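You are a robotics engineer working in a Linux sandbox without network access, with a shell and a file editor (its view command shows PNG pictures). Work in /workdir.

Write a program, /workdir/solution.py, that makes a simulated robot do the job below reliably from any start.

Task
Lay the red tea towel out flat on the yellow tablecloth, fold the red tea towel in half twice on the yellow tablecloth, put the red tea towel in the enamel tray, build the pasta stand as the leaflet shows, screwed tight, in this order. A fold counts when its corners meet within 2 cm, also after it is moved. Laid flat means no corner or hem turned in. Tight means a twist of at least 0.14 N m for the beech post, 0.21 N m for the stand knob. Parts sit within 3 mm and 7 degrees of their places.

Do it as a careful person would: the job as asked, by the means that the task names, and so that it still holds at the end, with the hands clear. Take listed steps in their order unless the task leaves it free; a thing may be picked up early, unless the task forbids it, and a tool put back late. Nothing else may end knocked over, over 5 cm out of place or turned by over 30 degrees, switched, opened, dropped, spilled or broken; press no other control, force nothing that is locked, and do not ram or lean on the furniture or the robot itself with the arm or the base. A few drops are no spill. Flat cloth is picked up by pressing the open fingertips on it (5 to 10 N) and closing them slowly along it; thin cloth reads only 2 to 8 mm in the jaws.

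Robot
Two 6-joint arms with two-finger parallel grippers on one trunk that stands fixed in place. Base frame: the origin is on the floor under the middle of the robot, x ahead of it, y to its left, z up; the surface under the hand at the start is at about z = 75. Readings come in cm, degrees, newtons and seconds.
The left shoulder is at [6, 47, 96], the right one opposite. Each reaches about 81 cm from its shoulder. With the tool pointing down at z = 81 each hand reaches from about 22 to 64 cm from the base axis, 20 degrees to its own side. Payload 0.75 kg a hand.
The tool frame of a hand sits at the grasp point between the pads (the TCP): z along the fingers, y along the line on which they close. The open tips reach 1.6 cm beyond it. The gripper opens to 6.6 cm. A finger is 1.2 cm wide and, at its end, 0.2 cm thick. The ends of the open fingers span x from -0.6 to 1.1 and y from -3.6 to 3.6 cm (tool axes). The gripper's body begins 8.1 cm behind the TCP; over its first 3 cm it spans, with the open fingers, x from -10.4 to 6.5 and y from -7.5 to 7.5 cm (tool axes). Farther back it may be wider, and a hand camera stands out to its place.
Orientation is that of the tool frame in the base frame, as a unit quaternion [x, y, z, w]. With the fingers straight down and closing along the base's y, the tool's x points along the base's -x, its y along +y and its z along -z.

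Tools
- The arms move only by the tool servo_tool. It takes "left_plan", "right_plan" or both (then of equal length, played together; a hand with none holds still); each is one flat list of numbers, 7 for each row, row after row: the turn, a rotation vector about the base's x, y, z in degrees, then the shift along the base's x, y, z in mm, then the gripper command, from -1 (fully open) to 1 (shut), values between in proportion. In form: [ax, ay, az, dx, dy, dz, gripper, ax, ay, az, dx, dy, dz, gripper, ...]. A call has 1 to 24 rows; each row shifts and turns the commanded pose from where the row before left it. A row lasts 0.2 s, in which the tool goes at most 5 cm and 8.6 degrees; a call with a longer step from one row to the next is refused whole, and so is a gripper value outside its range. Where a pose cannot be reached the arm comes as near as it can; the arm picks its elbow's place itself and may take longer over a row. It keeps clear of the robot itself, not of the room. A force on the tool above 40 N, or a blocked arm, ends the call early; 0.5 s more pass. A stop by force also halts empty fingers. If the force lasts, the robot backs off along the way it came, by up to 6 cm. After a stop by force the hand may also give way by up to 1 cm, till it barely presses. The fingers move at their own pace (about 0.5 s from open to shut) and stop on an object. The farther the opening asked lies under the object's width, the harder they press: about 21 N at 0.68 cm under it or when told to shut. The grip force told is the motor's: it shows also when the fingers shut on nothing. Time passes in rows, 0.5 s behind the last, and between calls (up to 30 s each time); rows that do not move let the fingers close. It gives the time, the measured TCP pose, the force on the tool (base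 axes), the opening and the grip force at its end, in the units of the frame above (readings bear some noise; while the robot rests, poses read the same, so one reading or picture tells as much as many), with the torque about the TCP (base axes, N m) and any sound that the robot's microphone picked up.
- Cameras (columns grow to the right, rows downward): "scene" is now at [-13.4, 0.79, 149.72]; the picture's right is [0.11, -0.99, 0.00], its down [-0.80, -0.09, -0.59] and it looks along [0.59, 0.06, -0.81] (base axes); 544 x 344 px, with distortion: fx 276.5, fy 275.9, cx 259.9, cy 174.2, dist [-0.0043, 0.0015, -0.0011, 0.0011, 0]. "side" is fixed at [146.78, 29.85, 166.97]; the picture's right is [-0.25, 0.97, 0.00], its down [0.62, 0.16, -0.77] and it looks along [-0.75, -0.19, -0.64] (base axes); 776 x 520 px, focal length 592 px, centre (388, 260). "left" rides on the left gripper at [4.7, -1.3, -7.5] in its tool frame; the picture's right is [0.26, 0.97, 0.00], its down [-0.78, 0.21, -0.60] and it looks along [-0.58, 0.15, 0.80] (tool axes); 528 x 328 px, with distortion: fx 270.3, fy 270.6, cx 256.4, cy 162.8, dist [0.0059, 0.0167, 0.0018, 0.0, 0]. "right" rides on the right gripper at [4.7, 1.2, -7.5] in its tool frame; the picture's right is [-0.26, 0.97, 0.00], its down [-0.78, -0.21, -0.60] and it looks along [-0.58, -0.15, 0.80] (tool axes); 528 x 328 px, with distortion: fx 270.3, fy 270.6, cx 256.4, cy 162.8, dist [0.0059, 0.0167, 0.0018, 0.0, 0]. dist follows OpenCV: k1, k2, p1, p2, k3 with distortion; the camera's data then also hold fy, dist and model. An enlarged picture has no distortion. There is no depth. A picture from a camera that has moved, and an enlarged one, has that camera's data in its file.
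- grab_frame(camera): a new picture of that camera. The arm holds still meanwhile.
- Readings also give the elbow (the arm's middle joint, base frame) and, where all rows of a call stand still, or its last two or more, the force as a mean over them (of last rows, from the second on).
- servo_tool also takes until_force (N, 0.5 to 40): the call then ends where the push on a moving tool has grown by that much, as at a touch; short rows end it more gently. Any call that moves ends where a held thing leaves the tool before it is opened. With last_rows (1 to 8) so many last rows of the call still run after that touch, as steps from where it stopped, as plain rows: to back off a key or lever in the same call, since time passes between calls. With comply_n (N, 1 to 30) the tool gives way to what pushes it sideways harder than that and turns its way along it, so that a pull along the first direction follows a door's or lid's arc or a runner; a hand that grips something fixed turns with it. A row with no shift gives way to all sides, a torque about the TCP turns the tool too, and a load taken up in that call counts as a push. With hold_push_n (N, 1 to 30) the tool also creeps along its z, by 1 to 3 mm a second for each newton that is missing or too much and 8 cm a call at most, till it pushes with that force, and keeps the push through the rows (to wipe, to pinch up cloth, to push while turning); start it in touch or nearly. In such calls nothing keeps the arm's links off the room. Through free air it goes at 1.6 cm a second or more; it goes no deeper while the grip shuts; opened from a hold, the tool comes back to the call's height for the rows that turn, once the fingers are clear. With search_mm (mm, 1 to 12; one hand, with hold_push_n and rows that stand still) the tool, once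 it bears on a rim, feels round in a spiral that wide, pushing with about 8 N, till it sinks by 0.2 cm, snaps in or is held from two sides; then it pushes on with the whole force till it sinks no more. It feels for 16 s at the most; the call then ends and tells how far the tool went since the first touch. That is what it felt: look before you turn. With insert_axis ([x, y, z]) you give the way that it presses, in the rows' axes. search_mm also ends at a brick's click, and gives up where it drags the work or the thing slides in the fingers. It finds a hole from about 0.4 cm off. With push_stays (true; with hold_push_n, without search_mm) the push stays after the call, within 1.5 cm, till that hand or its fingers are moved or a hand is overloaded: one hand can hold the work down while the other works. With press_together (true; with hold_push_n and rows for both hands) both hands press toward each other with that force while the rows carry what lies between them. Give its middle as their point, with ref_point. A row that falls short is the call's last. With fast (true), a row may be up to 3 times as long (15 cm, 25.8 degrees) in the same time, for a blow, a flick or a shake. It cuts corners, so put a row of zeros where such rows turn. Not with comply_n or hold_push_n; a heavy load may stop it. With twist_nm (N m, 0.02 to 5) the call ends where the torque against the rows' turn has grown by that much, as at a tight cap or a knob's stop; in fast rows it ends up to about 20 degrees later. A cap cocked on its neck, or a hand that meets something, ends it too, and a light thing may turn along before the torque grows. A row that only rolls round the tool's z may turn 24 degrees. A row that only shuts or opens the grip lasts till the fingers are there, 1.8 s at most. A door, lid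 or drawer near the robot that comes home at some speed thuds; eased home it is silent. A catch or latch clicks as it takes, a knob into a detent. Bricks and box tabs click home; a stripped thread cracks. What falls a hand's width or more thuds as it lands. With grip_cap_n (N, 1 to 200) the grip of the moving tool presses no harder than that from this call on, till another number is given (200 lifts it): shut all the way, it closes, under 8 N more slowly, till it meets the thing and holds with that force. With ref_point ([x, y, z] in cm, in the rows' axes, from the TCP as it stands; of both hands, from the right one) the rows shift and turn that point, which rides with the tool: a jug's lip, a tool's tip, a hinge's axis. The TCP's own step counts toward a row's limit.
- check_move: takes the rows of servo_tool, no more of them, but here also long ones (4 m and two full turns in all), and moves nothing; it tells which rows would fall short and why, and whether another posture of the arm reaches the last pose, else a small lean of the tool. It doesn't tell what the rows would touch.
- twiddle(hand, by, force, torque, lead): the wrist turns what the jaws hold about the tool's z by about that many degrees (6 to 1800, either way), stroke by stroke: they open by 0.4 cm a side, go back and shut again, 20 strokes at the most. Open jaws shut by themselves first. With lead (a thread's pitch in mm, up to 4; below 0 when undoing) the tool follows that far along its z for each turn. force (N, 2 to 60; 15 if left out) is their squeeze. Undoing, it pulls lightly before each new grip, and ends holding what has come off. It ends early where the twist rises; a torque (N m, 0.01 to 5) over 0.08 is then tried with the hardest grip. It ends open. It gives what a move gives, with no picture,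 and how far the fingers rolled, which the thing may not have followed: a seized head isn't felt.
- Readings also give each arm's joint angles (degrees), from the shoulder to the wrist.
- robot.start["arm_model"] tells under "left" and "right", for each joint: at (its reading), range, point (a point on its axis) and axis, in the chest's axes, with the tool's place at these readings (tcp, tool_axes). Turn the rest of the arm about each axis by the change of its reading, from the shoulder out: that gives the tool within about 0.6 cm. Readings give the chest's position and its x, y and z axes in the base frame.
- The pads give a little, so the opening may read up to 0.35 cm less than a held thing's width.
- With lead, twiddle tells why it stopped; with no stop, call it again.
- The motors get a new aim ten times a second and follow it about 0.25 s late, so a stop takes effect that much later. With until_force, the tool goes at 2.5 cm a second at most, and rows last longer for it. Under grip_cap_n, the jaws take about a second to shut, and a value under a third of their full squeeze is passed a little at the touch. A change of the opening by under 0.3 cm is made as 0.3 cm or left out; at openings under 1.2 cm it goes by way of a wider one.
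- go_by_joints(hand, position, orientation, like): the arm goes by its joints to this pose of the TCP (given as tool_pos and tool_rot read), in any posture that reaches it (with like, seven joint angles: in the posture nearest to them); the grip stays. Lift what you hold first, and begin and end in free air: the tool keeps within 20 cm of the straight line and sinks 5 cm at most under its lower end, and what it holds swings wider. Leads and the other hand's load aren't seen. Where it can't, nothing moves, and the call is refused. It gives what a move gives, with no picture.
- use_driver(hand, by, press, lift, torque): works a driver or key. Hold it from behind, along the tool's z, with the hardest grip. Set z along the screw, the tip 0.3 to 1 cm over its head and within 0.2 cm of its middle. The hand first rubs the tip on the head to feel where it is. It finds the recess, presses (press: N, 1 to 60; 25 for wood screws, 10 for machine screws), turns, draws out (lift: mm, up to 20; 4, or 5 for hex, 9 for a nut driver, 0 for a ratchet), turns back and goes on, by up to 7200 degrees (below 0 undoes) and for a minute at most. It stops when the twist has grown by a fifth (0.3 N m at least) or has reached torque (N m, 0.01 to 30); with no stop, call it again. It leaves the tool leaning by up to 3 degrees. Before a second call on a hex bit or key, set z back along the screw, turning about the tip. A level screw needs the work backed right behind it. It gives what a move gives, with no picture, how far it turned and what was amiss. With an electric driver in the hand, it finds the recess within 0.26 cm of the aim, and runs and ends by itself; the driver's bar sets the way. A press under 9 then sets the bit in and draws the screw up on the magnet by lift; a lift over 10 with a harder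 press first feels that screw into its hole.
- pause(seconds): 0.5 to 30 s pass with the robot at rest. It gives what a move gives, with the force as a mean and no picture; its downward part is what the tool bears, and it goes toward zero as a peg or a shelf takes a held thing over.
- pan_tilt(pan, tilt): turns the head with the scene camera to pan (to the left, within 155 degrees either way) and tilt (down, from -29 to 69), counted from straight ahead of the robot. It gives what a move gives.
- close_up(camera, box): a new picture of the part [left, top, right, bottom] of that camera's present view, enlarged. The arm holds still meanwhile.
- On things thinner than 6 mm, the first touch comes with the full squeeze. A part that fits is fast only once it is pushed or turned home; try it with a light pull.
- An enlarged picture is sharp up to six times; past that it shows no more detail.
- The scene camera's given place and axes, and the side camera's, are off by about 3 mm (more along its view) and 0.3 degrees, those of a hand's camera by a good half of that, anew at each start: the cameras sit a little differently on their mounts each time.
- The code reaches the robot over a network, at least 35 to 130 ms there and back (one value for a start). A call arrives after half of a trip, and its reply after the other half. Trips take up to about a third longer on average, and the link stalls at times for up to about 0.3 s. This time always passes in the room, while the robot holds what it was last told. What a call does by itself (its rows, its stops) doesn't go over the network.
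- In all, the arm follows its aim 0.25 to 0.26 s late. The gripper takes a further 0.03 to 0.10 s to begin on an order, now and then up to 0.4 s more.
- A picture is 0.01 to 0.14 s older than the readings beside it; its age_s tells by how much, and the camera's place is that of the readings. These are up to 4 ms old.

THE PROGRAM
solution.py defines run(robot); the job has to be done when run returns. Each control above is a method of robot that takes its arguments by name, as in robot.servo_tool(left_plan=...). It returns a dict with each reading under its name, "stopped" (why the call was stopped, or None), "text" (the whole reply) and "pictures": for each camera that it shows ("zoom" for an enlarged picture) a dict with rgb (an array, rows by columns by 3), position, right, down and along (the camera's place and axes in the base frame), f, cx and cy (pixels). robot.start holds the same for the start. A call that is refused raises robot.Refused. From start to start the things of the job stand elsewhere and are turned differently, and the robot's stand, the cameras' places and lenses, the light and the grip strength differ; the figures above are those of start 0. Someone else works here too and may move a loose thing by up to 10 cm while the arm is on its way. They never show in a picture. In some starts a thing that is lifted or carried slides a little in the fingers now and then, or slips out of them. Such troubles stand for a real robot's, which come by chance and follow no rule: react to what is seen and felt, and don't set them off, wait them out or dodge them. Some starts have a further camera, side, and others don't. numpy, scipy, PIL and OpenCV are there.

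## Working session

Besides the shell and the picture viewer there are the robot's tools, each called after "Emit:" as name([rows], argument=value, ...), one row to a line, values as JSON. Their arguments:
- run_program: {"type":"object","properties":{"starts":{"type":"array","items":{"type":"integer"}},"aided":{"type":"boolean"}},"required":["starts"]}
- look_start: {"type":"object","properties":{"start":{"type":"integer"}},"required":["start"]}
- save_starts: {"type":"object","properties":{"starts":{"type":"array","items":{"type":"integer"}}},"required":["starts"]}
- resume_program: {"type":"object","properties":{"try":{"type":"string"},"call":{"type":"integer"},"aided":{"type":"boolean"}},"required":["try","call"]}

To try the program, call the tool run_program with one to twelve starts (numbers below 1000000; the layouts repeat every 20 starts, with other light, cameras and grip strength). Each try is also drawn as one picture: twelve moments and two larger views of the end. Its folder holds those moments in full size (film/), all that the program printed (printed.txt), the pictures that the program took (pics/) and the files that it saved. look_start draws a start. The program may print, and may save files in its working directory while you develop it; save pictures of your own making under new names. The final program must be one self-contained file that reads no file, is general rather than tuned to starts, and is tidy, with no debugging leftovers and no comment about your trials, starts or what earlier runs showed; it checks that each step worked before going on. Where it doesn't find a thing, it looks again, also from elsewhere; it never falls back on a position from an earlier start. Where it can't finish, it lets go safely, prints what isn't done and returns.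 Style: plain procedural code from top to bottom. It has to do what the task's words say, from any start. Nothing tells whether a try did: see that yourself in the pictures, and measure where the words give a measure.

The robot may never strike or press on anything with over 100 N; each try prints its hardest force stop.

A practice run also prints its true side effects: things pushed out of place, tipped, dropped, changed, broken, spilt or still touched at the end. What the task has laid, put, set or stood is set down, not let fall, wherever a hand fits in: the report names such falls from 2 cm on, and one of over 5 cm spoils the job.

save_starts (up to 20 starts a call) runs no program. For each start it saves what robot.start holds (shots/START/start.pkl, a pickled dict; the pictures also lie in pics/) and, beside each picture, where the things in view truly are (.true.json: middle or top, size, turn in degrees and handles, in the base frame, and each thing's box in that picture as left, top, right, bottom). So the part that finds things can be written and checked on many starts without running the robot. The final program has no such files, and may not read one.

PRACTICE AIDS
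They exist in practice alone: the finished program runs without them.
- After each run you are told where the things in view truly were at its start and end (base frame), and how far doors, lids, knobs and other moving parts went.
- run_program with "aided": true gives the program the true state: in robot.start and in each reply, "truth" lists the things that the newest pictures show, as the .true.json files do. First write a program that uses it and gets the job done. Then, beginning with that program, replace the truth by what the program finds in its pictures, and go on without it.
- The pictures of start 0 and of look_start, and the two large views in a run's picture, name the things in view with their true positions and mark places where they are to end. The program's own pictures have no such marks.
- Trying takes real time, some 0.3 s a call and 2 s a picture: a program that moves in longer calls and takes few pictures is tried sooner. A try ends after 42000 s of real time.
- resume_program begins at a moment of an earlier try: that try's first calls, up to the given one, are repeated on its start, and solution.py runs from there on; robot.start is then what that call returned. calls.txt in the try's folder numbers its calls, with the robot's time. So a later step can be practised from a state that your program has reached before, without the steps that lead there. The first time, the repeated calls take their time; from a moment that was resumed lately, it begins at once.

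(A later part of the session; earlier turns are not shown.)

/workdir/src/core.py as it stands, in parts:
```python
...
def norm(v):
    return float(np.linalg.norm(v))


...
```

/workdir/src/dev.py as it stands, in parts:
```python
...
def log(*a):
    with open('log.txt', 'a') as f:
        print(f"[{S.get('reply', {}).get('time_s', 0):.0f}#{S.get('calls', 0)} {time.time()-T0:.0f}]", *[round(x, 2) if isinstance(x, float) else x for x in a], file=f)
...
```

```bash
cd /workdir && cat tmp/g2.py; cat > tmp/g3.py <<'EOF'
import sys,glob,re,os,numpy as np
f=lambda s:np.array([float(x) for x in s.split()])
for run in sys.argv[1:]:
  for d in sorted(glob.glob(f'runs/{run}_*')):
    if not os.path.exists(d+'/log.txt'): continue
    t=open(d+'/log.txt').read().split('PASS')[0]
    if 'checkpoint even1' not in t: continue
    def allm(seg,k): return [(float(m[0]),float(m[1]),f(m[2]),f(m[3]),f(m[4]),float(m[5])) for m in re.findall(r'OVERLAP %d short\s*(\S+) over\s*(\S+) in \[([^]]*)\] side \[([^]]*)\] z \[([^]]*)\] W(\S+)'%k,seg)]
    seg=t.split('checkpoint even1')[1]
    g=seg.split('checkpoint drawn2')[0]
    if ' shut ' not in g: continue
    g=g[g.index(' shut '):]
    o=re.findall(r'(shut|bear|pinched|exact\?) left \[[^]]*\] t\S+ o(\S+)',g)
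    dr=re.findall(r'ERR drawn.*',seg)
    a=t.split('checkpoint in'); m2=allm(a[0],2)
    m3=allm(a[1],2) if len(a)>1 else []
    s=lambda m:'c2 %4.1f %4.1f D %4.1f G %4.1f W%3.1f'%(m[2][2]-m[2][0],m[3][2]-m[3][0],m[2][3]-m[2][2],m[3][2]-m[3][3],m[5])
    print(d.split('start')[1],'%-25s'%' '.join(x[1] for x in o[:5]),'|',dr[0][10:70] if dr else '','|',s(m2[0]) if m2 else '','|',m3[-1][5] if m3 else '')
EOF
python3 tmp/g3.py 152 153 155 156 157
```

```text
import sys,glob,re,os,numpy as np
f=lambda s:np.array([float(x) for x in s.replace('|',' ').split()])
for run in sys.argv[1:]:
  for d in sorted(glob.glob(f'runs/{run}_*')):
    t=open(d+'/log.txt').read().split('PASS')[0]
    if 'checkpoint drawn2' not in t or 'checkpoint even1' not in t: continue
    t=t.split('checkpoint even1')[1]; a,b=t.split('checkpoint drawn2')[:2]
    seen=f(re.findall(r'\] seen (.*?) open',a)[-1]).reshape(4,3)
    pl=f(re.findall(r'planned \[([^]]*)\]',a)[-1]); eo=re.findall(r'edge off left (\S+)',a)[-1]
    L=lambda n,s:(lambda m:(f(m[0]),float(m[1]),float(m[2])))(re.findall(n+r' left \[([^]]*)\] t(\S+) o(\S+)',s)[-1])
    pr,sh,pi,dr=L('pressed',a),L('shut',a),L('pinched',a),L('drawn',b)
    pin=f(re.findall(r'\] pinched (\d.*?) open',a)[-1]).reshape(4,3); D=f(re.findall(r'\] drawn (\d.*?) open',b)[0]).reshape(4,3)
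    m=re.search(r'OVERLAP 2 short\s*(\S+) over\s*(\S+) in \[([^]]*)\] side \[([^]]*)\] z \[([^]]*)\] (W\S+)',b)
    res=''
    if m: i,s,z=f(m[3]),f(m[4]),f(m[5]); res='c1 %.1f D %.1f lat %.1f z3 %.1f'%(i[1]-i[0],i[3]-i[2],s[2]-s[3],z[3]-z[0])
    sl=(pl[2]-pl[0])/(pl[3]-pl[1]); bite=[seen[k,0]-sl*(seen[k,1]-pr[0][1])-(pr[0][0]-pr[2]/2) for k in (2,3)]
    v=lambda x:'(%4.1f %3.1f %4.1f)'%tuple(x)
    print(d.split('start')[1],'bite %.1f %.1f z2 %.1f t%.1f'%(*bite,seen[2,2]-75,sh[1]),'o %.2f %.2f %.2f'%(sh[2],pi[2],dr[2]),'drawn',v(D[2]-dr[0]),v(D[3]-dr[0]),'01 %.1f'%(D[1,0]-D[0,0]),'|',res)
140 0.67 0.62 0.62 0.61 0.61  | W1.8 01:0.4(-0.2,0.1,-0.3) 32:1.8(-0.3,1.6,-0.8) | c2 -0.5  1.3 D  1.7 G  1.5 W2.6 | 2.7
141 0.6 0.49 0.49 0.47 0.47   | W1.4 01:0.6(0.0,0.6,-0.2) 32:1.4(0.0,1.3,-0.5) | c2 -0.1  0.9 D  1.4 G  1.7 W2.3 | 1.6
142 0.65 0.62 0.62 0.62 0.62  | W1.4 01:0.6(-0.1,0.6,0.2) 32:1.4(-0.4,1.1,-0.7) | c2  0.0  0.3 D  1.5 G  1.2 W1.9 | 1.3
144 0.4 0.36 0.36 0.36 0.36   | W3.6 01:0.6(0.0,0.6,0.0) 32:3.6(1.2,0.4,-3.4) | c2 -0.7  0.3 D  3.2 G  0.7 W3.7 | 3.7
145 0.33 0.22 0.22 0.22 0.22  | W3.3 01:2.2(0.4,-2.0,-0.7) 32:3.3(1.3,-2.9,-0.7) | c2 -0.2 -2.4 D  0.8 G -2.7 W3.3 | 
146 0.75 0.29 0.29 0.29 0.29  | W1.7 01:0.5(-0.4,-0.2,0.1) 32:1.7(-1.1,0.7,-1.1) | c2 -1.3  1.0 D  2.5 G  1.8 W3.1 | 
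147 0.74 0.46 0.46 0.46 0.46  | W1.7 01:0.5(0.0,0.5,0.2) 32:1.7(-0.2,1.5,-0.7) | c2 -0.2  1.0 D  1.4 G  1.5 W2.1 | 1.6
170 0.29 0.29 0.29 0.29 0.29  | W1.0 01:1.0(0.2,-0.9,-0.5) 32:0.6(0.3,-0.3,-0.4) | c2 -0.5 -0.2 D  2.1 G  1.2 W2.4 | 1.5
171 0.89 0.33 0.33 0.33 0.33  | W1.0 01:0.7(-0.5,-0.1,-0.5) 32:1.0(-0.2,0.4,0.9) | c2 -0.6  1.2 D  1.3 G  1.2 W2.3 | 
180 1.05 0.34 0.32 0.32 0.32  | W3.8 01:0.4(0.3,-0.2,-0.2) 32:3.8(1.3,0.7,-3.5) | c2 -0.6  0.8 D  2.0 G  1.1 W2.9 | 2.1
181 1.13 1.07 0.61 0.38 0.38  | W3.7 01:0.7(0.0,0.7,-0.2) 32:3.7(0.6,1.1,-3.5) | c2 -0.3  1.2 D  1.5 G  1.2 W2.4 | 1.6
182 0.67 0.42 0.42 0.42 0.42  | W1.4 01:0.4(-0.2,0.0,-0.3) 32:1.4(0.0,1.4,-0.3) | c2 -0.6  1.1 D  1.0 G  1.4 W1.7 | 1.6
183 0.66 0.51 0.51 0.48 0.48  | W1.4 01:0.6(-0.2,0.5,-0.3) 32:1.4(-0.2,1.3,-0.5) | c2 -0.1  0.9 D  1.6 G  1.7 W2.4 | 5.6
185 0.76 0.51 0.51 0.49 0.49  | W2.5 01:0.6(-0.3,-0.3,-0.4) 32:2.5(-0.5,1.7,-1.7) | c2 -0.3  0.2 D  1.6 G  1.3 W2.8 | 2.2
186 0.91 0.91 0.91 0.91 0.91  | W1.7 01:1.6(-0.4,-1.4,-0.6) 32:1.7(-0.3,-0.1,-1.7) | c2 -0.4 -1.0 D  1.1 G -1.7 W3.9 | 
188 0.66 0.33 0.33 0.31 0.31  | W1.1 01:0.7(-0.2,0.5,-0.4) 32:1.1(-0.4,0.3,1.0) | c2 -0.5  2.0 D  0.9 G  1.3 W2.3 | 2.5
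189 1.04 1.04 0.52 0.29 0.29  | W4.0 01:0.6(0.0,0.6,-0.2) 32:4.0(0.9,1.8,-3.4) | c2 -0.5  1.1 D  2.0 G  1.9 W3.1 | 2.3
192 0.48 0.35 0.35 0.35 0.35  | W3.5 01:0.7(0.0,0.7,-0.2) 32:3.5(1.3,0.9,-3.1) | c2  8.4  0.5 D  0.3 G  0.6 W8.8 | 
193 0.72 0.64 0.64 0.64 0.64  | W1.4 01:0.3(-0.1,0.3,0.1) 32:1.4(0.0,1.2,-0.7) | c2 -0.3  1.4 D  1.5 G  1.8 W2.3 | 1.9
197 0.85 0.64 0.64 0.63 0.63  | W1.3 01:0.9(-0.1,-0.7,-0.6) 32:1.3(-0.6,0.8,-0.9) | c2 -0.1 -0.6 D  2.1 G  1.2 W3.1 | 1.8
200 0.5 0.27 0.27 0.27 0.27   | W1.3 01:1.1(-1.1,0.1,-0.1) 32:1.3(0.4,1.2,-0.2) | c2 -0.6  0.9 D  2.3 G  2.0 W3.1 | 
201 0.28 0.28 0.28 0.28 0.28  | W3.7 01:0.4(0.0,0.4,-0.2) 32:3.7(0.8,1.1,-3.4) | c2 -1.7  0.8 D  1.4 G  1.2 W2.3 | 2.5
202 0.76 0.72 0.72 0.72 0.72  | W1.2 01:0.7(-0.2,0.4,-0.5) 32:1.2(-0.3,1.1,-0.5) | c2 -0.5  0.6 D  1.2 G  1.0 W1.6 | 1.4
203 1.12 1.01 0.47 0.32 0.32  | W3.8 01:0.9(-0.1,0.7,-0.6) 32:3.8(1.3,1.4,-3.3) | c2 -0.3  0.5 D  1.0 G  1.5 W2.1 | 2.0
204 0.65 0.6 0.6 0.6 0.6      | W1.7 01:0.6(0.5,0.1,-0.4) 32:1.7(-0.2,1.4,-0.9) | c2 -1.2  1.1 D  0.9 G  1.2 W1.8 | 
205 1.1 0.26 0.26 0.26 0.26   | W2.7 01:0.8(-0.3,0.4,-0.6) 32:2.7(1.4,0.5,-2.3) | c2 -1.0  1.9 D  0.9 G  1.5 W2.1 | 
206 0.38 0.36 0.36 0.31 0.31  | W1.5 01:1.1(-1.1,0.1,-0.3) 32:1.5(0.0,1.5,0.3) | c2 -0.1  1.3 D  2.1 G  2.3 W3.2 | 2.5
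207 1.04 1.15 1.12 1.08 1.08  | W4.6 01:4.6(-2.4,-3.9,0.0) | c2 -1.1 -4.1 D  3.8 G -0.1 W5.0 | 9.4
210 0.51 0.43 0.43 0.32 0.32  | W1.9 01:0.5(-0.2,0.4,-0.3) 32:1.9(-1.1,1.5,-0.5) | c2 -3.0  0.6 D  4.0 G  1.9 W4.4 | 
211 1.03 0.98 0.29 0.28 0.28  | W3.5 01:0.3(0.2,0.0,-0.2) 32:3.5(1.1,1.3,-3.1) | c2 -1.7  0.6 D  0.6 G  1.1 W1.8 | 2.1
218 0.84 0.8 0.8 0.8 0.3      | W1.8 01:0.8(-0.2,0.7,-0.4) 32:1.8(-0.4,1.4,-1.0) |  | 
238 0.47 0.22 0.22 0.22 0.22  | W0.4 01:0.4(-0.3,0.3,-0.1) |  | 
240 1.13 1.21 1.09 1.05 1.05  | W3.9 01:0.5(-0.2,-0.4,-0.2) 32:3.9(1.9,1.2,-3.2) | c2 -1.2  0.7 D  2.3 G  0.7 W3.2 | 22.2
242 0.44 0.42 0.42 0.42 0.42  | W1.2 01:0.3(0.0,0.3,0.0) 32:1.2(0.0,1.2,-0.2) | c2 -2.4  2.5 D  0.6 G  1.3 W3.5 | 3.8
243 0.72 0.65 0.65 0.65 0.65  | W2.0 01:1.9(-1.7,-0.6,-0.6) 32:2.0(1.7,1.1,-0.3) | c2 -1.3  0.8 D  2.2 G  1.7 W3.4 | 3.8
244 0.83 0.62 0.62 0.62 0.62  | W1.8 01:0.3(-0.3,-0.1,0.0) 32:1.8(-0.2,1.3,-1.3) | c2 -0.5  0.3 D  1.9 G  1.0 W2.2 | 13.6
245 0.26 0.24 0.24 0.24 0.24  | W2.8 01:0.8(-0.4,0.0,-0.7) 32:2.8(1.7,1.8,-1.3) |  | 
246 0.78 0.61 0.61 0.61 0.61  | W1.2 01:0.7(0.0,0.4,-0.6) 32:1.2(0.2,0.9,-0.7) | c2 -1.1  1.6 D  2.2 G  1.6 W3.0 | 2.2
247 0.84 0.81 0.81 0.81 0.81  | W1.7 01:0.5(0.0,0.2,-0.5) 32:1.7(-0.1,0.5,-1.6) | c2 -1.1  1.0 D  1.1 G  1.0 W1.7 | 2.1
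248 1.12 1.1 1.12 1.05 1.05   | W1.1 01:1.1(-1.0,-0.4,-0.3) | c2 -2.8  1.5 D  3.8 G  2.0 W4.5 | 3.2
249 0.7 0.7 0.7 0.68 0.68     | W1.0 01:0.3(-0.2,-0.2,-0.2) 32:1.0(-0.4,0.7,-0.6) | c2 -0.7  0.4 D  1.7 G  0.7 W2.2 | 1.4
251 0.66 0.61 0.61 0.61 0.61  | W1.4 01:0.6(-0.2,0.2,-0.5) 32:1.4(-0.3,1.2,-0.7) | c2 -0.9  1.4 D  1.2 G  1.2 W1.8 | 2.2
258 0.68 0.46 0.46 0.46 0.46  | W1.4 01:0.4(-0.3,0.0,-0.3) 32:1.4(-0.2,1.3,-0.5) | c2 -0.9  1.2 D  1.6 G  1.5 W2.3 | 
260 1.12 1.14 1.1 1.03 1.03   | W0.6 01:0.6(-0.6,0.0,-0.2) | c2 -2.3  0.9 D  3.6 G  1.0 W4.1 | 3.0
261 0.71 0.47 0.47 0.47 0.47  | W1.4 01:0.7(-0.2,0.4,-0.5) 32:1.4(-0.2,1.2,-0.6) | c2 -0.8  1.1 D  0.4 G  1.0 W1.6 | 1.8
262 1.1 0.29 0.29 0.29 0.29   | W4.0 01:0.3(-0.1,0.3,0.0) 32:4.0(1.0,2.0,-3.3) | c2 -0.4  1.2 D  1.7 G  2.0 W2.7 | 1.7
264 0.65 0.45 0.45 0.45 0.45  | W1.4 01:0.4(0.0,0.3,-0.2) 32:1.4(-0.1,1.3,-0.6) | c2 -1.2  1.7 D  0.9 G  0.6 W2.4 | 2.5
265 0.42 0.4 0.4 0.38 0.38    | W1.6 01:1.6(-1.5,-0.6,-0.3) 32:1.1(-0.5,-1.0,0.2) | c2 -1.9  2.5 D  3.0 G -0.8 W4.9 | 
272 1.1 1.17 1.08 1.03 1.03   | W0.9 01:0.9(-0.9,-0.2,-0.2) | c2 -3.0  0.9 D  3.1 G  1.2 W4.2 | 4.1
273 0.78 0.43 0.43 0.43 0.43  | W3.4 01:3.1(-2.9,-1.2,-0.2) 32:3.4(0.5,3.3,-0.6) | c2 -1.4  3.4 D  5.2 G  3.7 W6.4 | 11.4
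274 0.69 0.67 0.67 0.64 0.64  | W1.3 01:1.0(-0.4,0.4,-0.8) 32:1.3(0.1,1.2,-0.4) | c2  0.1  0.8 D  1.7 G  1.4 W2.3 | 2.2
275 1.03 1.15 1.15 1.13 1.13  | W2.3 01:2.3(-2.1,-0.8,0.3) | c2 -1.5  0.9 D 15.1 G -2.6 W15.4 | 
276 0.64 0.44 0.44 0.44 0.44  | W1.3 01:0.2(0.0,-0.1,-0.2) 32:1.3(-0.4,1.1,-0.5) | c2 -1.5  0.8 D  0.8 G  0.8 W1.9 | 1.7
277 0.29 0.29 0.29 0.29 0.29  | W3.4 01:0.5(0.0,0.3,-0.4) 32:3.4(1.2,1.2,-2.9) | c2 -0.1  0.2 D  2.0 G  1.4 W2.8 | 2.0
279 1.19 1.12 0.79 0.3 0.3    | W3.5 01:0.2(0.0,0.2,-0.1) 32:3.5(0.7,1.6,-3.0) | c2 -0.4  0.1 D  1.7 G  1.8 W2.5 | 2.0
```

```bash
cd /workdir && ls runs/153_start180 | grep -v '^pic_\|^cp_' | head; ls runs | grep -v '_start' | tail -5; python3 tmp/g2.py 152 153 155 156 157
```

```text
calls.txt
film
film.png
log.txt
moves.pkl
pics
printed.txt
solution.py
140 bite 4.2 4.5 z2 0.9 t0.6 o 0.67 0.62 0.61 drawn ( 2.0 3.3  0.9) ( 1.7 4.8  0.1) 01 0.2 | c1 0.3 D 1.7 lat 1.5 z3 1.9
141 bite 4.7 5.1 z2 0.6 t0.6 o 0.60 0.49 0.47 drawn ( 2.0 3.0  0.8) ( 2.0 4.4  0.3) 01 0.0 | c1 0.1 D 1.4 lat 1.7 z3 1.0
142 bite 4.2 4.1 z2 0.8 t1.0 o 0.65 0.62 0.62 drawn ( 1.4 2.4  0.5) ( 1.0 3.4 -0.2) 01 0.1 | c1 0.2 D 1.5 lat 1.2 z3 -0.2
144 bite 3.3 3.8 z2 1.0 t0.7 o 0.40 0.36 0.36 drawn (-0.8 2.8  3.5) ( 0.4 3.3  0.1) 01 0.0 | c1 0.2 D 3.2 lat 0.7 z3 2.1
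145 bite 2.4 4.4 z2 1.1 t0.5 o 0.33 0.22 0.22 drawn (-1.3 2.6  1.2) ( 0.0 -0.3  0.5) 01 -0.4 | c1 0.0 D 0.8 lat -2.7 z3 1.4
146 bite 4.6 4.3 z2 0.7 t1.1 o 0.75 0.29 0.29 drawn ( 0.6 2.5  0.1) (-0.5 3.1 -1.0) 01 0.4 | c1 0.6 D 2.5 lat 1.8 z3 0.3
147 bite 4.6 4.3 z2 1.1 t0.9 o 0.74 0.46 0.46 drawn ( 1.5 2.1  0.9) ( 1.3 3.7  0.2) 01 0.0 | c1 0.1 D 1.4 lat 1.5 z3 -0.3
170 bite 5.0 5.1 z2 0.8 t0.3 o 0.29 0.29 0.29 drawn ( 0.7 3.1  3.4) ( 1.0 2.8  3.0) 01 -0.2 | c1 -0.1 D 2.1 lat 1.2 z3 0.3
171 bite 4.1 3.6 z2 0.7 t0.8 o 0.89 0.33 0.33 drawn ( 0.1 2.1  0.1) (-0.1 2.5  1.0) 01 0.5 | c1 0.3 D 1.3 lat 1.2 z3 0.5
180 bite 4.2 4.6 z2 0.8 t0.7 o 1.05 0.32 0.32 drawn ( 0.0 2.4  3.6) ( 1.3 3.1  0.1) 01 -0.3 | c1 -0.2 D 2.0 lat 1.1 z3 2.2
181 bite 4.2 4.5 z2 0.6 t0.4 o 1.13 0.38 0.38 drawn (-0.2 2.6  3.7) ( 0.4 3.8  0.2) 01 0.0 | c1 0.1 D 1.5 lat 1.2 z3 1.6
182 bite 4.8 4.9 z2 0.7 t1.0 o 0.67 0.42 0.42 drawn ( 2.1 2.5  1.1) ( 2.1 3.9  0.8) 01 0.2 | c1 0.2 D 1.0 lat 1.4 z3 0.6
183 bite 4.4 4.7 z2 0.6 t0.6 o 0.66 0.51 0.48 drawn ( 1.9 2.7  0.7) ( 1.7 3.9  0.2) 01 0.2 | c1 0.2 D 1.6 lat 1.7 z3 1.0
185 bite 3.6 4.2 z2 1.2 t0.8 o 0.76 0.51 0.49 drawn ( 1.5 2.1  1.5) ( 1.0 3.7 -0.2) 01 0.3 | c1 0.3 D 1.6 lat 1.3 z3 1.9
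186 bite 3.9 4.5 z2 0.9 t0.8 o 0.91 0.91 0.91 drawn ( 1.2 2.7  3.0) ( 0.9 2.6  1.3) 01 0.4 | c1 0.3 D 1.1 lat -1.7 z3 1.9
188 bite 4.8 4.6 z2 0.8 t0.9 o 0.66 0.33 0.31 drawn ( 0.9 2.3  0.6) ( 0.5 2.5  1.6) 01 0.2 | c1 0.3 D 0.9 lat 1.3 z3 0.3
189 bite 4.1 4.8 z2 0.7 t0.8 o 1.04 0.29 0.29 drawn ( 0.2 2.0  3.4) ( 1.1 3.8  0.0) 01 0.0 | c1 0.2 D 2.0 lat 1.9 z3 1.5
192 bite 4.4 4.9 z2 0.6 t0.8 o 0.48 0.35 0.35 drawn ( 0.2 2.9  3.7) ( 1.5 3.7  0.6) 01 0.0 | c1 0.1 D 0.3 lat 0.6 z3 1.7
193 bite 4.4 4.2 z2 0.7 t0.6 o 0.72 0.64 0.64 drawn ( 1.4 2.6  0.9) ( 1.4 3.8  0.2) 01 0.1 | c1 0.2 D 1.5 lat 1.8 z3 -0.1
197 bite 4.6 4.6 z2 0.8 t0.7 o 0.85 0.64 0.63 drawn ( 1.9 3.2  0.5) ( 1.3 4.1 -0.4) 01 0.1 | c1 0.1 D 2.1 lat 1.2 z3 1.7
200 bite 3.1 3.5 z2 0.8 t0.6 o 0.50 0.27 0.27 drawn ( 0.4 2.5  1.6) ( 0.8 3.7  1.4) 01 1.1 | c1 1.2 D 2.3 lat 2.0 z3 0.1
201 bite 3.4 4.5 z2 0.8 t0.9 o 0.28 0.28 0.28 drawn (-0.4 2.3  3.4) ( 0.4 3.3  0.0) 01 0.0 | c1 0.1 D 1.4 lat 1.2 z3 1.4
202 bite 4.1 4.1 z2 0.8 t0.8 o 0.76 0.72 0.72 drawn ( 1.3 3.0  0.8) ( 1.0 4.0  0.3) 01 0.2 | c1 0.2 D 1.2 lat 1.0 z3 0.9
203 bite 4.3 4.8 z2 0.6 t0.7 o 1.12 0.32 0.32 drawn (-0.2 2.7  3.5) ( 1.1 4.1  0.2) 01 0.1 | c1 0.2 D 1.0 lat 1.5 z3 1.5
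204 bite 4.6 4.7 z2 0.6 t0.9 o 0.65 0.60 0.60 drawn ( 1.6 1.9  0.7) ( 1.4 3.2 -0.2) 01 -0.5 | c1 -0.1 D 0.9 lat 1.2 z3 1.5
205 bite 4.8 5.2 z2 0.8 t0.5 o 1.10 0.26 0.26 drawn ( 1.4 2.0  3.9) ( 2.8 2.5  1.6) 01 0.3 | c1 0.2 D 0.9 lat 1.5 z3 1.2
206 bite 3.1 3.7 z2 0.7 t0.6 o 0.38 0.36 0.31 drawn ( 0.1 2.5  0.2) ( 0.1 4.0  0.5) 01 1.1 | c1 1.1 D 2.1 lat 2.3 z3 1.1
207 bite 4.3 2.8 z2 0.9 t0.7 o 1.04 1.08 1.08 drawn ( 0.8 1.9  2.7) ( 5.1 -7.1 -9.1) 01 2.4 | c1 2.6 D 3.8 lat -0.1 z3 0.2
210 bite 3.2 3.8 z2 1.0 t1.2 o 0.51 0.43 0.32 drawn ( 1.0 1.6  0.6) (-0.1 3.1  0.1) 01 0.2 | c1 0.1 D 4.0 lat 1.9 z3 0.2
211 bite 3.9 4.0 z2 0.8 t0.8 o 1.03 0.28 0.28 drawn ( 0.1 2.7  3.5) ( 1.2 4.0  0.4) 01 -0.2 | c1 -0.1 D 0.6 lat 1.1 z3 0.5
218 bite 4.4 4.2 z2 0.6 t0.5 o 0.84 0.80 0.30 drawn ( 0.2 1.6  1.1) (-0.2 2.9  0.1) 01 0.2 | 
238 bite 3.1 4.0 z2 0.8 t0.4 o 0.47 0.22 0.22 drawn ( 0.2 0.9  1.8) ( 9.6 -3.1 -9.3) 01 0.3 | 
240 bite 4.6 4.8 z2 0.6 t0.8 o 1.13 1.05 1.01 drawn (-0.5 2.3  3.3) ( 1.4 3.5  0.1) 01 0.2 | c1 0.5 D 2.3 lat 0.7 z3 1.9
242 bite 4.8 5.0 z2 0.6 t0.8 o 0.44 0.42 0.42 drawn ( 2.1 2.3  0.7) ( 2.1 3.4  0.5) 01 0.0 | c1 0.1 D 0.6 lat 1.3 z3 0.6
243 bite 4.4 4.4 z2 0.6 t-0.2 o 0.72 0.65 0.65 drawn ( 0.6 2.8  1.4) ( 2.3 3.8  1.1) 01 1.7 | c1 1.7 D 2.2 lat 1.7 z3 1.0
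244 bite 5.3 5.7 z2 0.8 t0.9 o 0.83 0.62 0.62 drawn ( 1.8 2.4  2.2) ( 1.6 3.8  0.9) 01 0.3 | c1 0.2 D 1.9 lat 1.0 z3 -0.2
245 bite 2.8 4.3 z2 0.7 t0.9 o 0.26 0.24 0.24 drawn ( 0.0 1.7  3.4) ( 1.7 3.5  2.1) 01 0.4 | 
246 bite 4.8 5.0 z2 0.8 t0.7 o 0.78 0.61 0.61 drawn ( 0.7 2.8  0.5) ( 0.9 3.6 -0.2) 01 0.0 | c1 0.2 D 2.2 lat 1.6 z3 2.3
247 bite 3.7 3.9 z2 0.6 t0.4 o 0.84 0.81 0.81 drawn ( 1.7 3.4  1.8) ( 1.6 3.9  0.2) 01 0.0 | c1 0.2 D 1.1 lat 1.0 z3 1.0
248 bite 3.9 4.6 z2 0.6 t0.6 o 1.12 1.05 1.04 drawn ( 0.8 2.1  2.3) ( 9.4 -2.9 -9.0) 01 1.0 | c1 1.3 D 3.8 lat 2.0 z3 1.7
249 bite 4.8 4.7 z2 0.8 t0.4 o 0.70 0.70 0.68 drawn ( 1.8 3.4  0.3) ( 1.4 4.1 -0.3) 01 0.2 | c1 0.2 D 1.7 lat 0.7 z3 1.4
251 bite 5.1 5.2 z2 0.7 t0.9 o 0.66 0.61 0.61 drawn ( 2.2 2.6  0.8) ( 1.9 3.8  0.1) 01 0.2 | c1 0.2 D 1.2 lat 1.2 z3 1.3
258 bite 5.1 5.2 z2 0.6 t0.3 o 0.68 0.46 0.46 drawn ( 2.2 2.2  0.7) ( 2.0 3.5  0.2) 01 0.3 | c1 0.4 D 1.6 lat 1.5 z3 1.4
260 bite 5.0 5.2 z2 0.9 t0.7 o 1.12 1.03 1.03 drawn ( 0.9 1.7  2.3) ( 6.0 -2.0 -8.9) 01 0.6 | c1 0.6 D 3.6 lat 1.0 z3 2.4
261 bite 5.0 5.2 z2 0.8 t0.8 o 0.71 0.47 0.47 drawn ( 1.5 2.1  0.9) ( 1.3 3.4  0.3) 01 0.2 | c1 0.3 D 0.4 lat 1.0 z3 1.1
262 bite 4.5 5.0 z2 0.7 t0.5 o 1.10 0.29 0.29 drawn ( 0.5 2.4  3.7) ( 1.5 4.4  0.4) 01 0.1 | c1 0.2 D 1.7 lat 2.0 z3 1.1
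264 bite 4.4 4.4 z2 0.7 t0.3 o 0.65 0.45 0.45 drawn ( 1.0 2.2  0.8) ( 0.9 3.5  0.2) 01 0.0 | c1 0.2 D 0.9 lat 0.6 z3 1.1
265 bite 5.0 4.5 z2 0.7 t0.4 o 0.42 0.40 0.39 drawn ( 0.4 2.7  1.9) (-0.1 1.7  2.1) 01 1.5 | c1 1.4 D 3.0 lat -0.8 z3 0.5
272 bite 4.3 4.4 z2 0.8 t0.3 o 1.10 1.03 1.03 drawn ( 0.2 2.0  3.2) ( 4.5 -6.6 -9.2) 01 0.9 | c1 1.0 D 3.1 lat 1.2 z3 1.4
273 bite 4.8 4.4 z2 0.8 t1.2 o 0.78 0.43 0.43 drawn ( 0.5 0.2  2.1) ( 1.0 3.5  1.5) 01 2.9 | c1 2.8 D 5.2 lat 3.7 z3 0.4
274 bite 5.5 5.7 z2 0.5 t1.2 o 0.69 0.67 0.64 drawn ( 2.5 2.5  0.1) ( 2.6 3.7 -0.3) 01 0.4 | c1 0.2 D 1.7 lat 1.4 z3 0.3
275 bite 4.8 5.2 z2 0.6 t1.0 o 1.03 1.13 1.13 drawn ( 1.5 2.8  2.4) ( 9.4 -2.2 -9.1) 01 2.1 | c1 2.1 D 15.1 lat -2.6 z3 1.1
276 bite 4.7 4.8 z2 0.6 t0.3 o 0.64 0.44 0.44 drawn ( 1.4 2.7  0.6) ( 1.0 3.8  0.1) 01 0.0 | c1 0.1 D 0.8 lat 0.8 z3 1.2
277 bite 4.2 4.8 z2 0.8 t0.8 o 0.29 0.29 0.29 drawn ( 0.0 3.2  3.2) ( 1.2 4.4  0.3) 01 0.0 | c1 0.0 D 2.0 lat 1.4 z3 1.5
279 bite 5.0 5.4 z2 0.5 t0.8 o 1.19 0.30 0.30 drawn ( 0.7 2.6  3.5) ( 1.4 4.3  0.5) 01 0.0 | c1 0.1 D 1.7 lat 1.8 z3 1.2
```

```bash
cd /workdir && cat > tmp/g4.py <<'EOF'
import sys,glob,re,os,numpy as np,itertools
f=lambda s:np.array([float(x) for x in s.split()])
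def allm(seg,k): return [(float(m[0]),float(m[1]),np.c_[f(m[2]),f(m[3]),f(m[4])],float(m[5])) for m in re.findall(r'OVERLAP %d short\s*(\S+) over\s*(\S+) in \[([^]]*)\] side \[([^]]*)\] z \[([^]]*)\] W(\S+)'%k,seg)]
def s(m):
    P=m[2]-m[2][0]; a,b=max(itertools.combinations(range(4),2),key=lambda ab:np.linalg.norm(P[ab[0]]-P[ab[1]]))
    return ' '.join('%4.1f%5.1f%5.1f,'%tuple(p) for p in P[1:])+' %d%d W%.1f'%(a,b,m[3])
A=[]
for run in sys.argv[1:]:
  for d in sorted(glob.glob(f'runs/{run}_*')):
    if not os.path.exists(d+'/log.txt'): continue
    t=open(d+'/log.txt').read().split('PASS')[0]
    a=t.split('checkpoint in'); m2=allm(a[0],2)
    m3=allm(a[1],2) if len(a)>1 else []
    if not m3 or m3[-1][3]>3: continue
    print(d.split('start')[1],s(m2[-1])[-8:],'|',s(m3[0]),'|',s(m3[-1])[16:]); A.append([m[2]-m[2][0] for m in (m2[-1],m3[0],m3[-1])])
A=np.array(A); np.set_printoptions(precision=2,suppress=True,linewidth=200)
for k in range(3): print(A[:,k,1:].mean(0).ravel(),A[:,k,1:].std(0).ravel())
EOF
python3 tmp/g4.py 152 153 155 156 157
```

```text
140  23 W2.2 |  0.3  0.4  0.0, -0.1  2.2  1.0,  0.9  1.2  0.6, 02 W2.4 | -0.1  2.7  0.3,  0.7  1.0  1.0, 02 W2.7
141  23 W1.2 |  0.1  0.9  1.0,  0.2  0.9  1.2,  1.4  0.2  2.7, 03 W3.0 |  0.1  0.9  0.7,  0.8 -0.5  1.0, 23 W1.6
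142  23 W1.0 |  0.1  0.7 -0.2,  0.1  1.3 -0.1,  0.7  0.5 -0.1, 02 W1.3 |  0.0  1.3 -0.1,  0.7  0.5 -0.1, 02 W1.3
147  02 W1.1 |  0.0  0.4 -0.1,  0.2  1.0 -0.1,  1.0 -0.2 -0.3, 23 W1.4 |  0.2  1.2  0.0,  1.1 -0.1  0.1, 23 W1.6
170  23 W1.3 |  0.0  0.2  0.1, -0.5  1.3  0.2,  0.4  0.5  0.6, 02 W1.5 | -0.3  1.5  0.2,  0.5  0.5  0.5, 02 W1.5
180  23 W2.9 | -0.2  0.1  0.6, -0.1  1.5  0.9,  1.1  0.7  1.6, 03 W2.1 | -0.1  1.4  0.9,  1.1  0.6  1.6, 03 W2.1
181  23 W1.9 |  0.5  0.6  0.3,  0.0  1.8  0.5,  0.6  0.7  0.7, 02 W1.9 |  0.0  1.6  0.3,  0.3  0.2  0.7, 02 W1.6
182  23 W1.7 | -0.1  0.1  0.5, -0.2  1.2  1.0,  0.8  0.0  0.6, 23 W1.6 | -0.3  1.3  0.5,  0.8  0.1  0.5, 23 W1.6
185  03 W2.3 |  0.1 -0.4 -0.1,  0.0  0.0  0.6,  0.4 -1.8 -0.4, 23 W2.1 |  0.2  0.0  0.5,  0.5 -2.0 -0.5, 23 W2.2
188  02 W2.2 |  0.1  0.6  0.1, -0.5  2.5  0.3,  0.5  1.2  0.4, 02 W2.5 | -0.5  2.4  0.3,  0.5  1.2  0.4, 02 W2.5
189  23 W1.6 |  0.3  0.8  0.2, -0.1  1.0  0.2,  1.4 -0.7  0.7, 23 W2.3 |  0.0  0.9  0.2,  1.4 -0.8  0.8, 23 W2.3
193  23 W1.6 | -0.2 -0.3  0.3, -0.5  1.2  0.1,  0.3 -0.1  0.2, 12 W1.5 | -0.1  1.9 -0.2,  0.5  0.5  0.2, 02 W1.9
197  03 W1.9 |  0.4 -0.5  0.6,  0.3  0.2  0.6,  1.6 -0.3  1.0, 03 W2.0 |  0.3  0.3  0.6,  1.5 -0.3  0.9, 03 W1.8
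201  23 W2.2 |  0.5  0.4  0.2, -0.3  0.6  0.2,  1.0 -1.2  0.4, 23 W2.3 | -0.3  0.6  0.2,  1.0 -1.4  0.5, 23 W2.5
202  23 W1.1 |  0.2  0.3  0.2, -0.2  0.7  0.2,  1.0  0.1  0.6, 23 W1.4 | -0.2  0.9  0.2,  1.0  0.2  0.5, 23 W1.4
203  13 W1.8 |  0.3  0.7 -0.1,  0.3  0.3  0.2,  0.6 -1.3 -0.1, 13 W2.0 |  0.1  0.4  0.3,  0.2 -1.3 -0.3, 13 W2.0
206  12 W2.9 |  0.6 -0.4  0.2,  0.1  1.4  1.7,  0.2 -0.4  2.2, 12 W2.4 |  0.3  0.4  1.8, -0.1 -1.5  0.3, 23 W2.5
211  02 W1.8 |  0.1  0.4  0.2, -1.1  0.6  0.1,  2.3 -0.2  2.2, 23 W4.1 | -1.0  0.7  0.1,  0.2 -0.7  1.3, 23 W2.1
246  23 W2.2 |  0.4  0.5  0.3, -1.2  1.9  0.6,  0.4  0.7  1.5, 02 W2.3 | -1.0  1.9  0.5,  0.2  0.4  1.1, 02 W2.2
247  23 W1.7 |  0.1  0.4  0.4, -0.1  1.8  1.5,  1.0  0.5  0.6, 02 W2.3 | -0.2  2.1  0.3,  0.8  0.3  0.4, 02 W2.1
249  23 W1.7 |  0.2  0.3  0.0, -0.5  0.5  0.1,  0.7 -0.1  0.3, 23 W1.4 | -0.5  0.6  0.1,  0.6 -0.1  0.5, 23 W1.4
251  23 W2.1 |  0.4  0.1  0.2, -0.8  0.8  0.7,  0.7 -0.2  1.8, 23 W2.1 | -0.4  1.4  0.3,  0.0 -0.6  1.1, 23 W2.2
260  23 W3.9 |  0.6  0.1  0.2, -1.4  1.8  2.4,  0.8  0.2  1.9, 12 W3.5 | -1.3  1.5  1.9,  0.5  0.1  1.7, 12 W3.0
261  02 W1.6 |  0.4  0.6  0.2, -0.6  1.6  0.6,  0.3  0.7  1.1, 02 W1.8 | -0.6  1.7  0.2,  0.2  0.5  1.0, 02 W1.8
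262  23 W2.0 |  0.2  0.7  0.1, -0.1  1.4  0.2,  1.0  0.1  0.3, 23 W1.7 | -0.1  1.4  0.2,  0.9  0.0  0.3, 23 W1.7
264  03 W2.3 | -0.3  0.5  0.2, -1.7  1.9  0.2, -1.0  1.7  0.6, 02 W2.6 | -1.7  1.8  0.2, -1.0  1.6  0.5, 02 W2.5
274  23 W1.3 | -0.2  0.4  0.1, -0.4  0.8  0.5,  0.8 -0.4  0.8, 23 W1.7 |  0.0 -0.1  2.2,  0.2 -1.4  1.2, 02 W2.2
276  12 W1.9 |  0.2  0.0  0.2, -1.1  0.9  0.7,  0.0  0.1  1.1, 12 W1.6 | -1.2  1.0  0.6,  0.0  0.1  1.0, 12 W1.7
277  03 W2.1 |  0.0  0.4  0.2,  0.0 -0.2  0.4,  0.6 -1.2  1.4, 13 W2.1 |  0.1 -0.2  0.4,  0.6 -1.4  1.1, 13 W2.0
279  23 W2.0 |  0.1  0.4  0.0, -0.3  0.4  0.3,  1.0 -0.8  0.9, 23 W1.9 | -0.3  0.4  0.3,  1.0 -0.9  0.9, 23 W2.0
[ 0.15  0.11  0.17 -0.74  0.85  0.34  0.16 -0.19  1.16] [0.18 0.37 0.08 0.58 0.56 0.29 0.58 0.59 0.56]
[ 0.17  0.31  0.2  -0.35  1.11  0.57  0.75  0.01  0.86] [0.24 0.35 0.24 0.51 0.65 0.55 0.56 0.78 0.75]
[ 0.18  0.33  0.17 -0.3   1.13  0.47  0.56 -0.17  0.67] [0.21 0.33 0.16 0.49 0.72 0.55 0.49 0.86 0.51]
```

```bash
cd /workdir && cat > tmp/g5.py <<'EOF'
import sys,glob,re,os,numpy as np
f=lambda s:np.array([float(x) for x in s.replace('|',' ').split()])
def allm(seg,k): return [(float(m[0]),float(m[1]),np.c_[f(m[2]),f(m[3]),f(m[4])],float(m[5])) for m in re.findall(r'OVERLAP %d short\s*(\S+) over\s*(\S+) in \[([^]]*)\] side \[([^]]*)\] z \[([^]]*)\] W(\S+)'%k,seg)]
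A=[]
for run in sys.argv[1:]:
  for d in sorted(glob.glob(f'runs/{run}_*')):
    t=open(d+'/log.txt').read().split('PASS')[0]
    if 'checkpoint drawn2' not in t or 'checkpoint even1' not in t or 'checkpoint in' not in t: continue
    t1,t2=t.split('checkpoint even1')[:2]; a,b=t2.split('checkpoint drawn2')[:2]
    C=lambda n,s:[f(x).reshape(4,3) for x in re.findall(r'\] '+n+r' (\d.*?) open',s)]
    seen=C('seen',a); pin=C('pinched',a)[-1]; dr=C('drawn',b)[0]
    def G(c,ref):
        u=ref[3]-ref[0]; u[2]=0; u/=np.linalg.norm(u); v=np.cross([0,0,1],u); return (c[3]-c[2])@v,(c[0]-c[1])@v
    turned=C('seen',t1.split('checkpoint turned')[1])[0]
    ex=[f(x) for x in re.findall(r'SWING.*excess \[([^]]*)\]',t1)][-1]
    m1=allm(t1,1)[-1]; m2=allm(b.split('checkpoint in')[0],2); m3=allm(b.split('checkpoint in')[1],2)
    if not m3 or m3[-1][3]>3: continue
    g=lambda m:m[2][2,1]-m[2][3,1]
    r=[ex[1],m1[0],m1[1],G(turned,turned)[0],G(seen[0],seen[0])[0],G(seen[-1],seen[-1])[0],G(pin,seen[-1])[0],dr[3,1]-dr[2,1],g(m2[0]),g(m2[-1]),g(m3[0]),g(m3[-1])]
    A.append(r); print(d.split('start')[1],*['%5.1f'%x for x in r], 'jog' if 'JOGGED' in t1.split('EVEN')[1] else '')
A=np.array(A); np.set_printoptions(precision=2,suppress=True,linewidth=200)
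print('ex short over | turned even seen pinched drawn | tab0 tab1 tray0 tray1'); print(A.mean(0)); print(A.std(0)); print(np.corrcoef(A.T)[-1]); print(np.corrcoef(A.T)[7])
EOF
python3 tmp/g5.py 152 153 155 156 157
```

```text
140   0.4   0.1  -0.2   0.6   0.6   1.2   1.6   1.5   1.5   1.2   1.0   1.7 
141   0.2   0.1   0.2   0.7   0.5   1.0   1.2   1.4   1.7   1.2   0.7   1.4 
142   0.1   0.2   0.1   0.5   0.3   0.8   1.1   1.0   1.2   0.8   0.8   0.8 
147   0.1   0.2  -0.1   1.0   0.9   1.0   1.2   1.6   1.5   0.9   1.2   1.3 
170   0.0   0.0  -1.2   0.3   0.1   0.4  -0.1  -0.3   1.2   0.9   0.8   1.0 
180  -0.1   0.1  -0.2   0.3   0.3   0.3   0.8   0.7   1.1   1.0   0.8   0.8 
181   0.5   0.1  -0.0   0.4   0.4   1.1   1.0   1.2   1.2   0.8   1.1   1.4 
182   0.2  -0.0  -0.3   0.7   0.7   1.0   1.3   1.4   1.4   1.4   1.2   1.2 
185   0.2  -0.1  -0.3   0.7   0.6   0.5   1.8   1.6   1.3   0.9   1.8   2.0 
188   0.5   0.6  -0.2   1.4   1.5   1.5   0.3   0.2   1.3   1.0   1.3   1.2 
189   0.1   0.1   0.0   0.5   0.6   1.1   1.4   1.8   1.9   1.3   1.7   1.7 
193   0.2  -0.0  -0.2   0.3   0.4   1.2   1.2   1.2   1.8   1.3   1.3   1.4 
197  -0.4  -0.0  -0.1   0.6   0.4   0.3   0.9   0.9   1.2   0.6   0.5   0.6 
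201   0.0   0.2   0.2   0.3   0.0   0.7   1.0   1.0   1.2   1.0   1.8   2.0 
202   0.4  -0.0  -0.4   0.7   0.6   0.8   1.1   1.0   1.0   0.6   0.6   0.7 
203   0.4   0.1  -0.1   0.5   0.5   1.0   1.2   1.4   1.5   1.1   1.6   1.7 
206   0.3   0.5   0.3   0.9   0.6   0.7   0.8   1.5   2.3   2.1   1.8   1.9 
211   0.1  -0.0  -0.2   0.1   0.0   0.8   1.3   1.3   1.1   1.1   0.8   1.4 
246   0.2  -0.2  -0.2   0.4   0.5   1.5   1.0   0.8   1.6   1.4   1.2   1.5 
247   0.5   0.1  -0.1   0.2   0.4   0.6   0.5   0.5   1.0   1.0   1.3   1.8 
249  -0.1   0.1  -0.2   0.2   0.2   0.3   0.8   0.7   0.7   0.4   0.6   0.7 
251   0.3   0.1  -0.2   0.7   0.6   0.7   1.3   1.2   1.2   1.1   1.0   2.0 
260   0.6   0.2  -0.2   1.0   0.9   1.3   2.0  -3.7   1.0   1.3   1.6   1.4 
261   0.3   0.1  -0.2   1.1   1.0   1.0   1.3   1.3   1.0   0.9   0.9   1.2 
262   0.3   0.2  -0.2   0.9   1.0   1.4   1.9   2.0   2.0   1.6   1.3   1.4 
264   0.3   0.1  -0.2   0.6   0.5   1.0   1.2   1.3   0.6   0.0   0.2   0.2 
274   0.5   0.4  -0.2   1.1   1.1   1.0   1.3   1.2   1.4   1.0   1.2   1.3 
276   0.0   0.1  -0.3   0.7   0.8   0.7   1.0   1.1   0.8   0.8   0.8   0.9 
277  -0.1   0.2   0.1   0.7   0.4   0.7   1.1   1.2   1.4   0.8   1.0   1.2 
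279   0.3   0.0  -0.2   0.5   0.5   0.8   1.5   1.7   1.8   1.5   1.2   1.3 
ex short over | turned even seen pinched drawn | tab0 tab1 tray0 tray1
[ 0.21  0.12 -0.16  0.61  0.57  0.88  1.13  0.99  1.33  1.03  1.1   1.3 ]
[0.22 0.16 0.25 0.3  0.33 0.33 0.43 0.99 0.38 0.38 0.4  0.44]
[0.35 0.08 0.29 0.   0.05 0.21 0.25 0.11 0.52 0.65 0.82 1.  ]
[-0.22 -0.11  0.26 -0.1  -0.07 -0.07  0.05  1.    0.37  0.05 -0.06  0.11]
```

```bash
cd /workdir && cat tmp/st.py | head -30; python3 tmp/st.py 146 147 148 2>&1 | cut -c1-190
```

```text
# st.py RUNS : corner offsets by stage in the packet's axes (out = toward the open end, left = toward the open side)
import glob,re,sys,numpy as np
np.set_printoptions(precision=1,suppress=True,linewidth=220,sign=' ',floatmode='fixed')
def C(l,k): return np.array(l.split(k)[1].split('open')[0].replace('|','').split(),float).reshape(4,3)
def seen(l): return np.array(re.findall(r'\(([-\d.]+) ([-\d.]+)\)',l),float)
def U(v): return v[:2]/np.linalg.norm(v[:2])
def W(c): return max(np.linalg.norm(a-b) for a in c for b in c)
def load(runs):
  R={}
  for d in sorted(sum((glob.glob('/workdir/runs/%s*'%a) for a in runs),[])):
    r={};stage=None
    try: L=open(d+'/log.txt').readlines()
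    except: continue
    for l in L:
        m=re.search(r'checkpoint (turned|fold2|lined|in)$',l.strip())
        if m: stage=m.group(1)
        if 'VARIANT' in l: r['var']=l.split('VARIANT')[1].strip()
        if 'SWING' in l: r['ex%d'%(1 if stage is None else 2)]=np.array(l.split('excess [')[1].split(']')[0].split(),float)
        if '] seen ' in l:
            c,s=C(l,'] seen '),seen(l)
            if stage=='turned' and 'f1' not in r:
                u=U(c[3]-c[0]);v=np.array([-u[1],u[0]]);r['f1']=np.array([(c[1]-c[0])[:2]@v,(c[2]-c[3])[:2]@v,-(c[1]-c[0])[:2]@u,(c[2]-c[3])[:2]@u])
            if stage=='lined' and 'f2' not in r or stage=='fold2':
                v=U(s[2]-s[1]);u=np.array([-v[1],v[0]]);e=c-c[0];r['f2' if stage=='lined' else 'f2_']=np.r_[e[1:,:2]@u,e[1:,:2]@v,e[3,2],W(c)]
        if '] tray (' in l: y=np.radians(float(l.split('float64(')[1].split(')')[0])) if 'float64' in l else 0
        for key in ('in','end'):
          if '] %s '%key in l:
            c=C(l,'] %s '%key);v=np.array([np.cos(y),np.sin(y)]);u=np.array([-v[1],v[0]]);e=c-c[0];r[key]=np.r_[e[1:,:2]@u,e[1:,:2]@v,e[3,2],W(c)]
    if 'f2_' in r: r.setdefault('f2',r['f2_'])
    R[d[14:17]+'s'+d.split('start')[1]]=r
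         ex1       f1: left c1,c2 out c1,c2  ex2
146s0      0.6  0.1 | -1.8 -1.4  0.4 -0.3 |  0.0  0.0 | o  0.2  1.5  1.3 l -0.9 -0.6  0.5 z1.2 W2.2 | o  0.1  0.2 -0.3 l -0.6 -0.1  1.1 z1.1 W1.9
146s2      0.1  0.2 | -0.3 -1.2  0.1  0.1 | -0.1  0.1 | o  1.1-10.8-10.8 l -0.6 -0.9  0.8 z1.7 W12.0 | o  0.9-11.2-12.1 l -0.3  0.2  2.3 z1.7 W13.4
146s6     -0.2 -0.1 |  0.1 -0.9  0.2 -0.2 |  0.0  0.0 | o  0.1  3.0  2.8 l -0.4 -0.7  0.5 z0.7 W3.1 | o -0.3  3.4  1.2 l  0.3  0.5  1.7 z1.5 W3.7
146s7      0.4 -0.2 | -1.2 -1.7 -0.4  0.1 | -1.1  0.0 | o -0.3  2.6  1.1 l -0.5 -0.7  1.3 z0.5 W2.9 | o -0.4  1.6 -0.4 l -0.6 -0.6  1.6 z0.7 W3.0
146s8      0.5  0.1 | -0.0 -1.0 -0.3  0.0 |  0.3  0.4 | o -1.4  1.6 -0.6 l  0.6  0.1  1.3 z1.8 W3.2 | o -2.6  0.3 -2.2 l -0.1  0.1  0.9 z1.0 W2.9
147s22    -0.6 -0.4 |  0.8 -0.5 -0.1  0.2 |  0.0  3.6 | o -1.6  1.8-18.9 l  0.7 -1.4 -7.2 z-0.1 W21.5 | o -0.4  0.5-18.9 l  0.5 -2.1 -5.8 z-2.7 W20.5
147s25    -0.9  0.4 |  1.9 -1.1 -1.8  1.2 | -0.6  1.5 | o -3.3  3.7-16.8 l  1.2 -3.3 -5.0 z0.1 W20.7 |                                            
147s29    -0.1  0.2 | -0.1 -0.2  0.2 -0.3 |  0.7 -0.3 | o -0.2  1.7  0.6 l  0.0 -0.1  0.9 z0.0 W2.0 | o  0.1  2.5  1.0 l  0.0 -0.1  0.5 z0.0 W2.6
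147s43    -0.0  0.4 | -0.7 -0.4  0.4 -0.6 |  0.1  1.0 | o -0.8  2.2-17.6 l  0.0 -1.1 -4.8 z0.0 W20.1 |                                            
147s46    -0.8 -0.1 |  1.2 -0.4  0.0  0.0 | -0.0  0.1 | o  0.1  1.2  0.0 l -0.0  0.4  1.7 z1.2 W2.1 | o -1.9 -0.7 -1.8 l -0.1  0.5  1.6 z1.3 W2.7
147s47     0.2  0.3 | -0.4 -0.5  0.0 -0.4 |  0.5  0.6 | o -1.9  1.5-17.3 l  0.6 -0.7 -3.8 z0.0 W19.1 |                                            
147s60     0.0 -0.1 |  0.2 -0.6 -0.0 -0.1 |  0.5  0.3 | o -0.1  0.3 -1.0 l -0.3  0.3  1.7 z0.9 W2.3 | o -0.1  0.2 -1.6 l -0.3  0.5  2.3 z0.3 W3.0
147s64     0.0  0.2 | -0.5 -0.0  0.4 -0.2 | -0.4 -0.3 | o -0.3  2.1  0.8 l -0.5 -0.5  0.8 z1.3 W2.4 | o -0.1  2.6  0.6 l -0.4 -0.1  1.0 z1.3 W2.7
147s68    -0.6 -0.1 |  0.1 -0.2  0.6 -0.6 |  0.4  0.3 | o -0.1  1.5 -0.5 l -0.3 -0.7  1.0 z1.2 W2.9 | o -0.2  1.1 -1.2 l -0.0 -0.4  1.4 z1.2 W3.0
147s80     0.3  0.2 | -0.0 -0.1  0.4 -0.2 |  0.2  0.2 | o -0.2  1.3 -0.7 l  0.0 -0.0  0.6 z1.2 W2.3 |                                            
147s84    -0.3 -0.1 |  0.6 -0.4  0.1 -0.2 | -0.3  2.4 | o -0.4  2.8-15.9 l  0.1 -1.5 -8.1 z0.0 W19.8 |                                            
148s120  1.45 3.6  0.2 0.6 -0.3  0.3 |  0.9 -0.1  0.1 -0.0 | -0.2  0.4 | o -0.1 -9.7 -9.4 l  0.3 -0.5  0.5 z0.7 W10.1 | o -2.6-11.3-13.4 l  1.3  0.3  1.4 z2.0 W13.6
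148s122  1.45 4.2 -0.2 0.6 -0.6 -0.1 |  2.0  0.5 -0.4  0.7 | -0.0 -0.1 | o -0.8  0.4 -2.6 l  3.1  3.8  3.1 z0.7 W4.1 | o -1.1 -0.2 -4.0 l  2.1  2.6  3.0 z-0.2 W5.0 | o -1.3 -0.4 -2.9 l  2.1 
148s124  1.45 3.9  0.2 1.2 -0.6 -0.3 |  1.5  0.9  0.8 -0.6 | -0.6  0.2 | o -0.2  3.1 -0.1 l  2.5  2.2  1.5 z1.9 W3.8 | o -2.4  1.2 -2.3 l  2.9  3.5  1.9 z1.8 W4.2 | o -0.6  2.6  0.9 l  2.6  
148s125  1.7 4.2  0.2 1.2 -1.4 -0.5 |  2.2  2.2  0.5 -0.3 | -2.1  3.7 | o -0.5 -9.1-13.9 l  3.5  3.9 -0.6 z2.2 W14.2 | o  2.4  2.1 -1.4 l -1.4 22.6 23.5 z0.4 W25.2
148s126  1.45 3.6 -0.2 1.2 -0.2  0.2 |  0.5  0.3  0.5 -0.4 |  0.0  0.0 | o -0.2  1.0 -0.7 l  1.0  0.3 -0.4 z0.6 W2.0 | o -0.5 -0.0 -2.0 l  1.4  1.0  0.8 z0.3 W2.2 | o -0.3  0.5 -0.8 l  1.4  
148s127  1.7 3.9 -0.2 1.2 -1.5 -0.4 |  2.7  1.7 -0.0 -0.3 | -0.1  0.2 | o -0.2 -2.3 -1.9 l  3.1  2.3  1.6 z1.3 W3.8 | o -0.2 -3.1 -3.6 l  3.2  2.4  2.1 z1.3 W4.4 | o  0.1 -1.8 -0.9 l  2.8  2
148s129  1.7 3.6  0.2 0.6  0.2  0.2 |  0.1  0.7  0.3 -0.5 | -0.0  0.2 | o -0.1 -8.9 -9.6 l  0.0  1.4  2.1 z0.9 W9.9 | o -0.8 -0.1-13.3 l  0.2  1.2  1.4 z1.4 W13.5
148s140  1.45 3.9 -0.2 0.6 -0.2 -0.5 |  0.3  0.6  0.4 -0.1 |  0.2  0.1 | o -0.2  1.0 -1.3 l  0.0 -0.5 -0.3 z1.2 W2.4 | o -0.0  0.5 -2.7 l  0.1 -1.2  0.7 z0.8 W3.8 | o  0.1  0.5 -2.3 l  0.0 -
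148s141  1.7 4.2 -0.2 0.6 -1.3 -0.6 |  2.7  1.0 -0.8  0.6 | -1.0  2.9 |                                             |                                            
```

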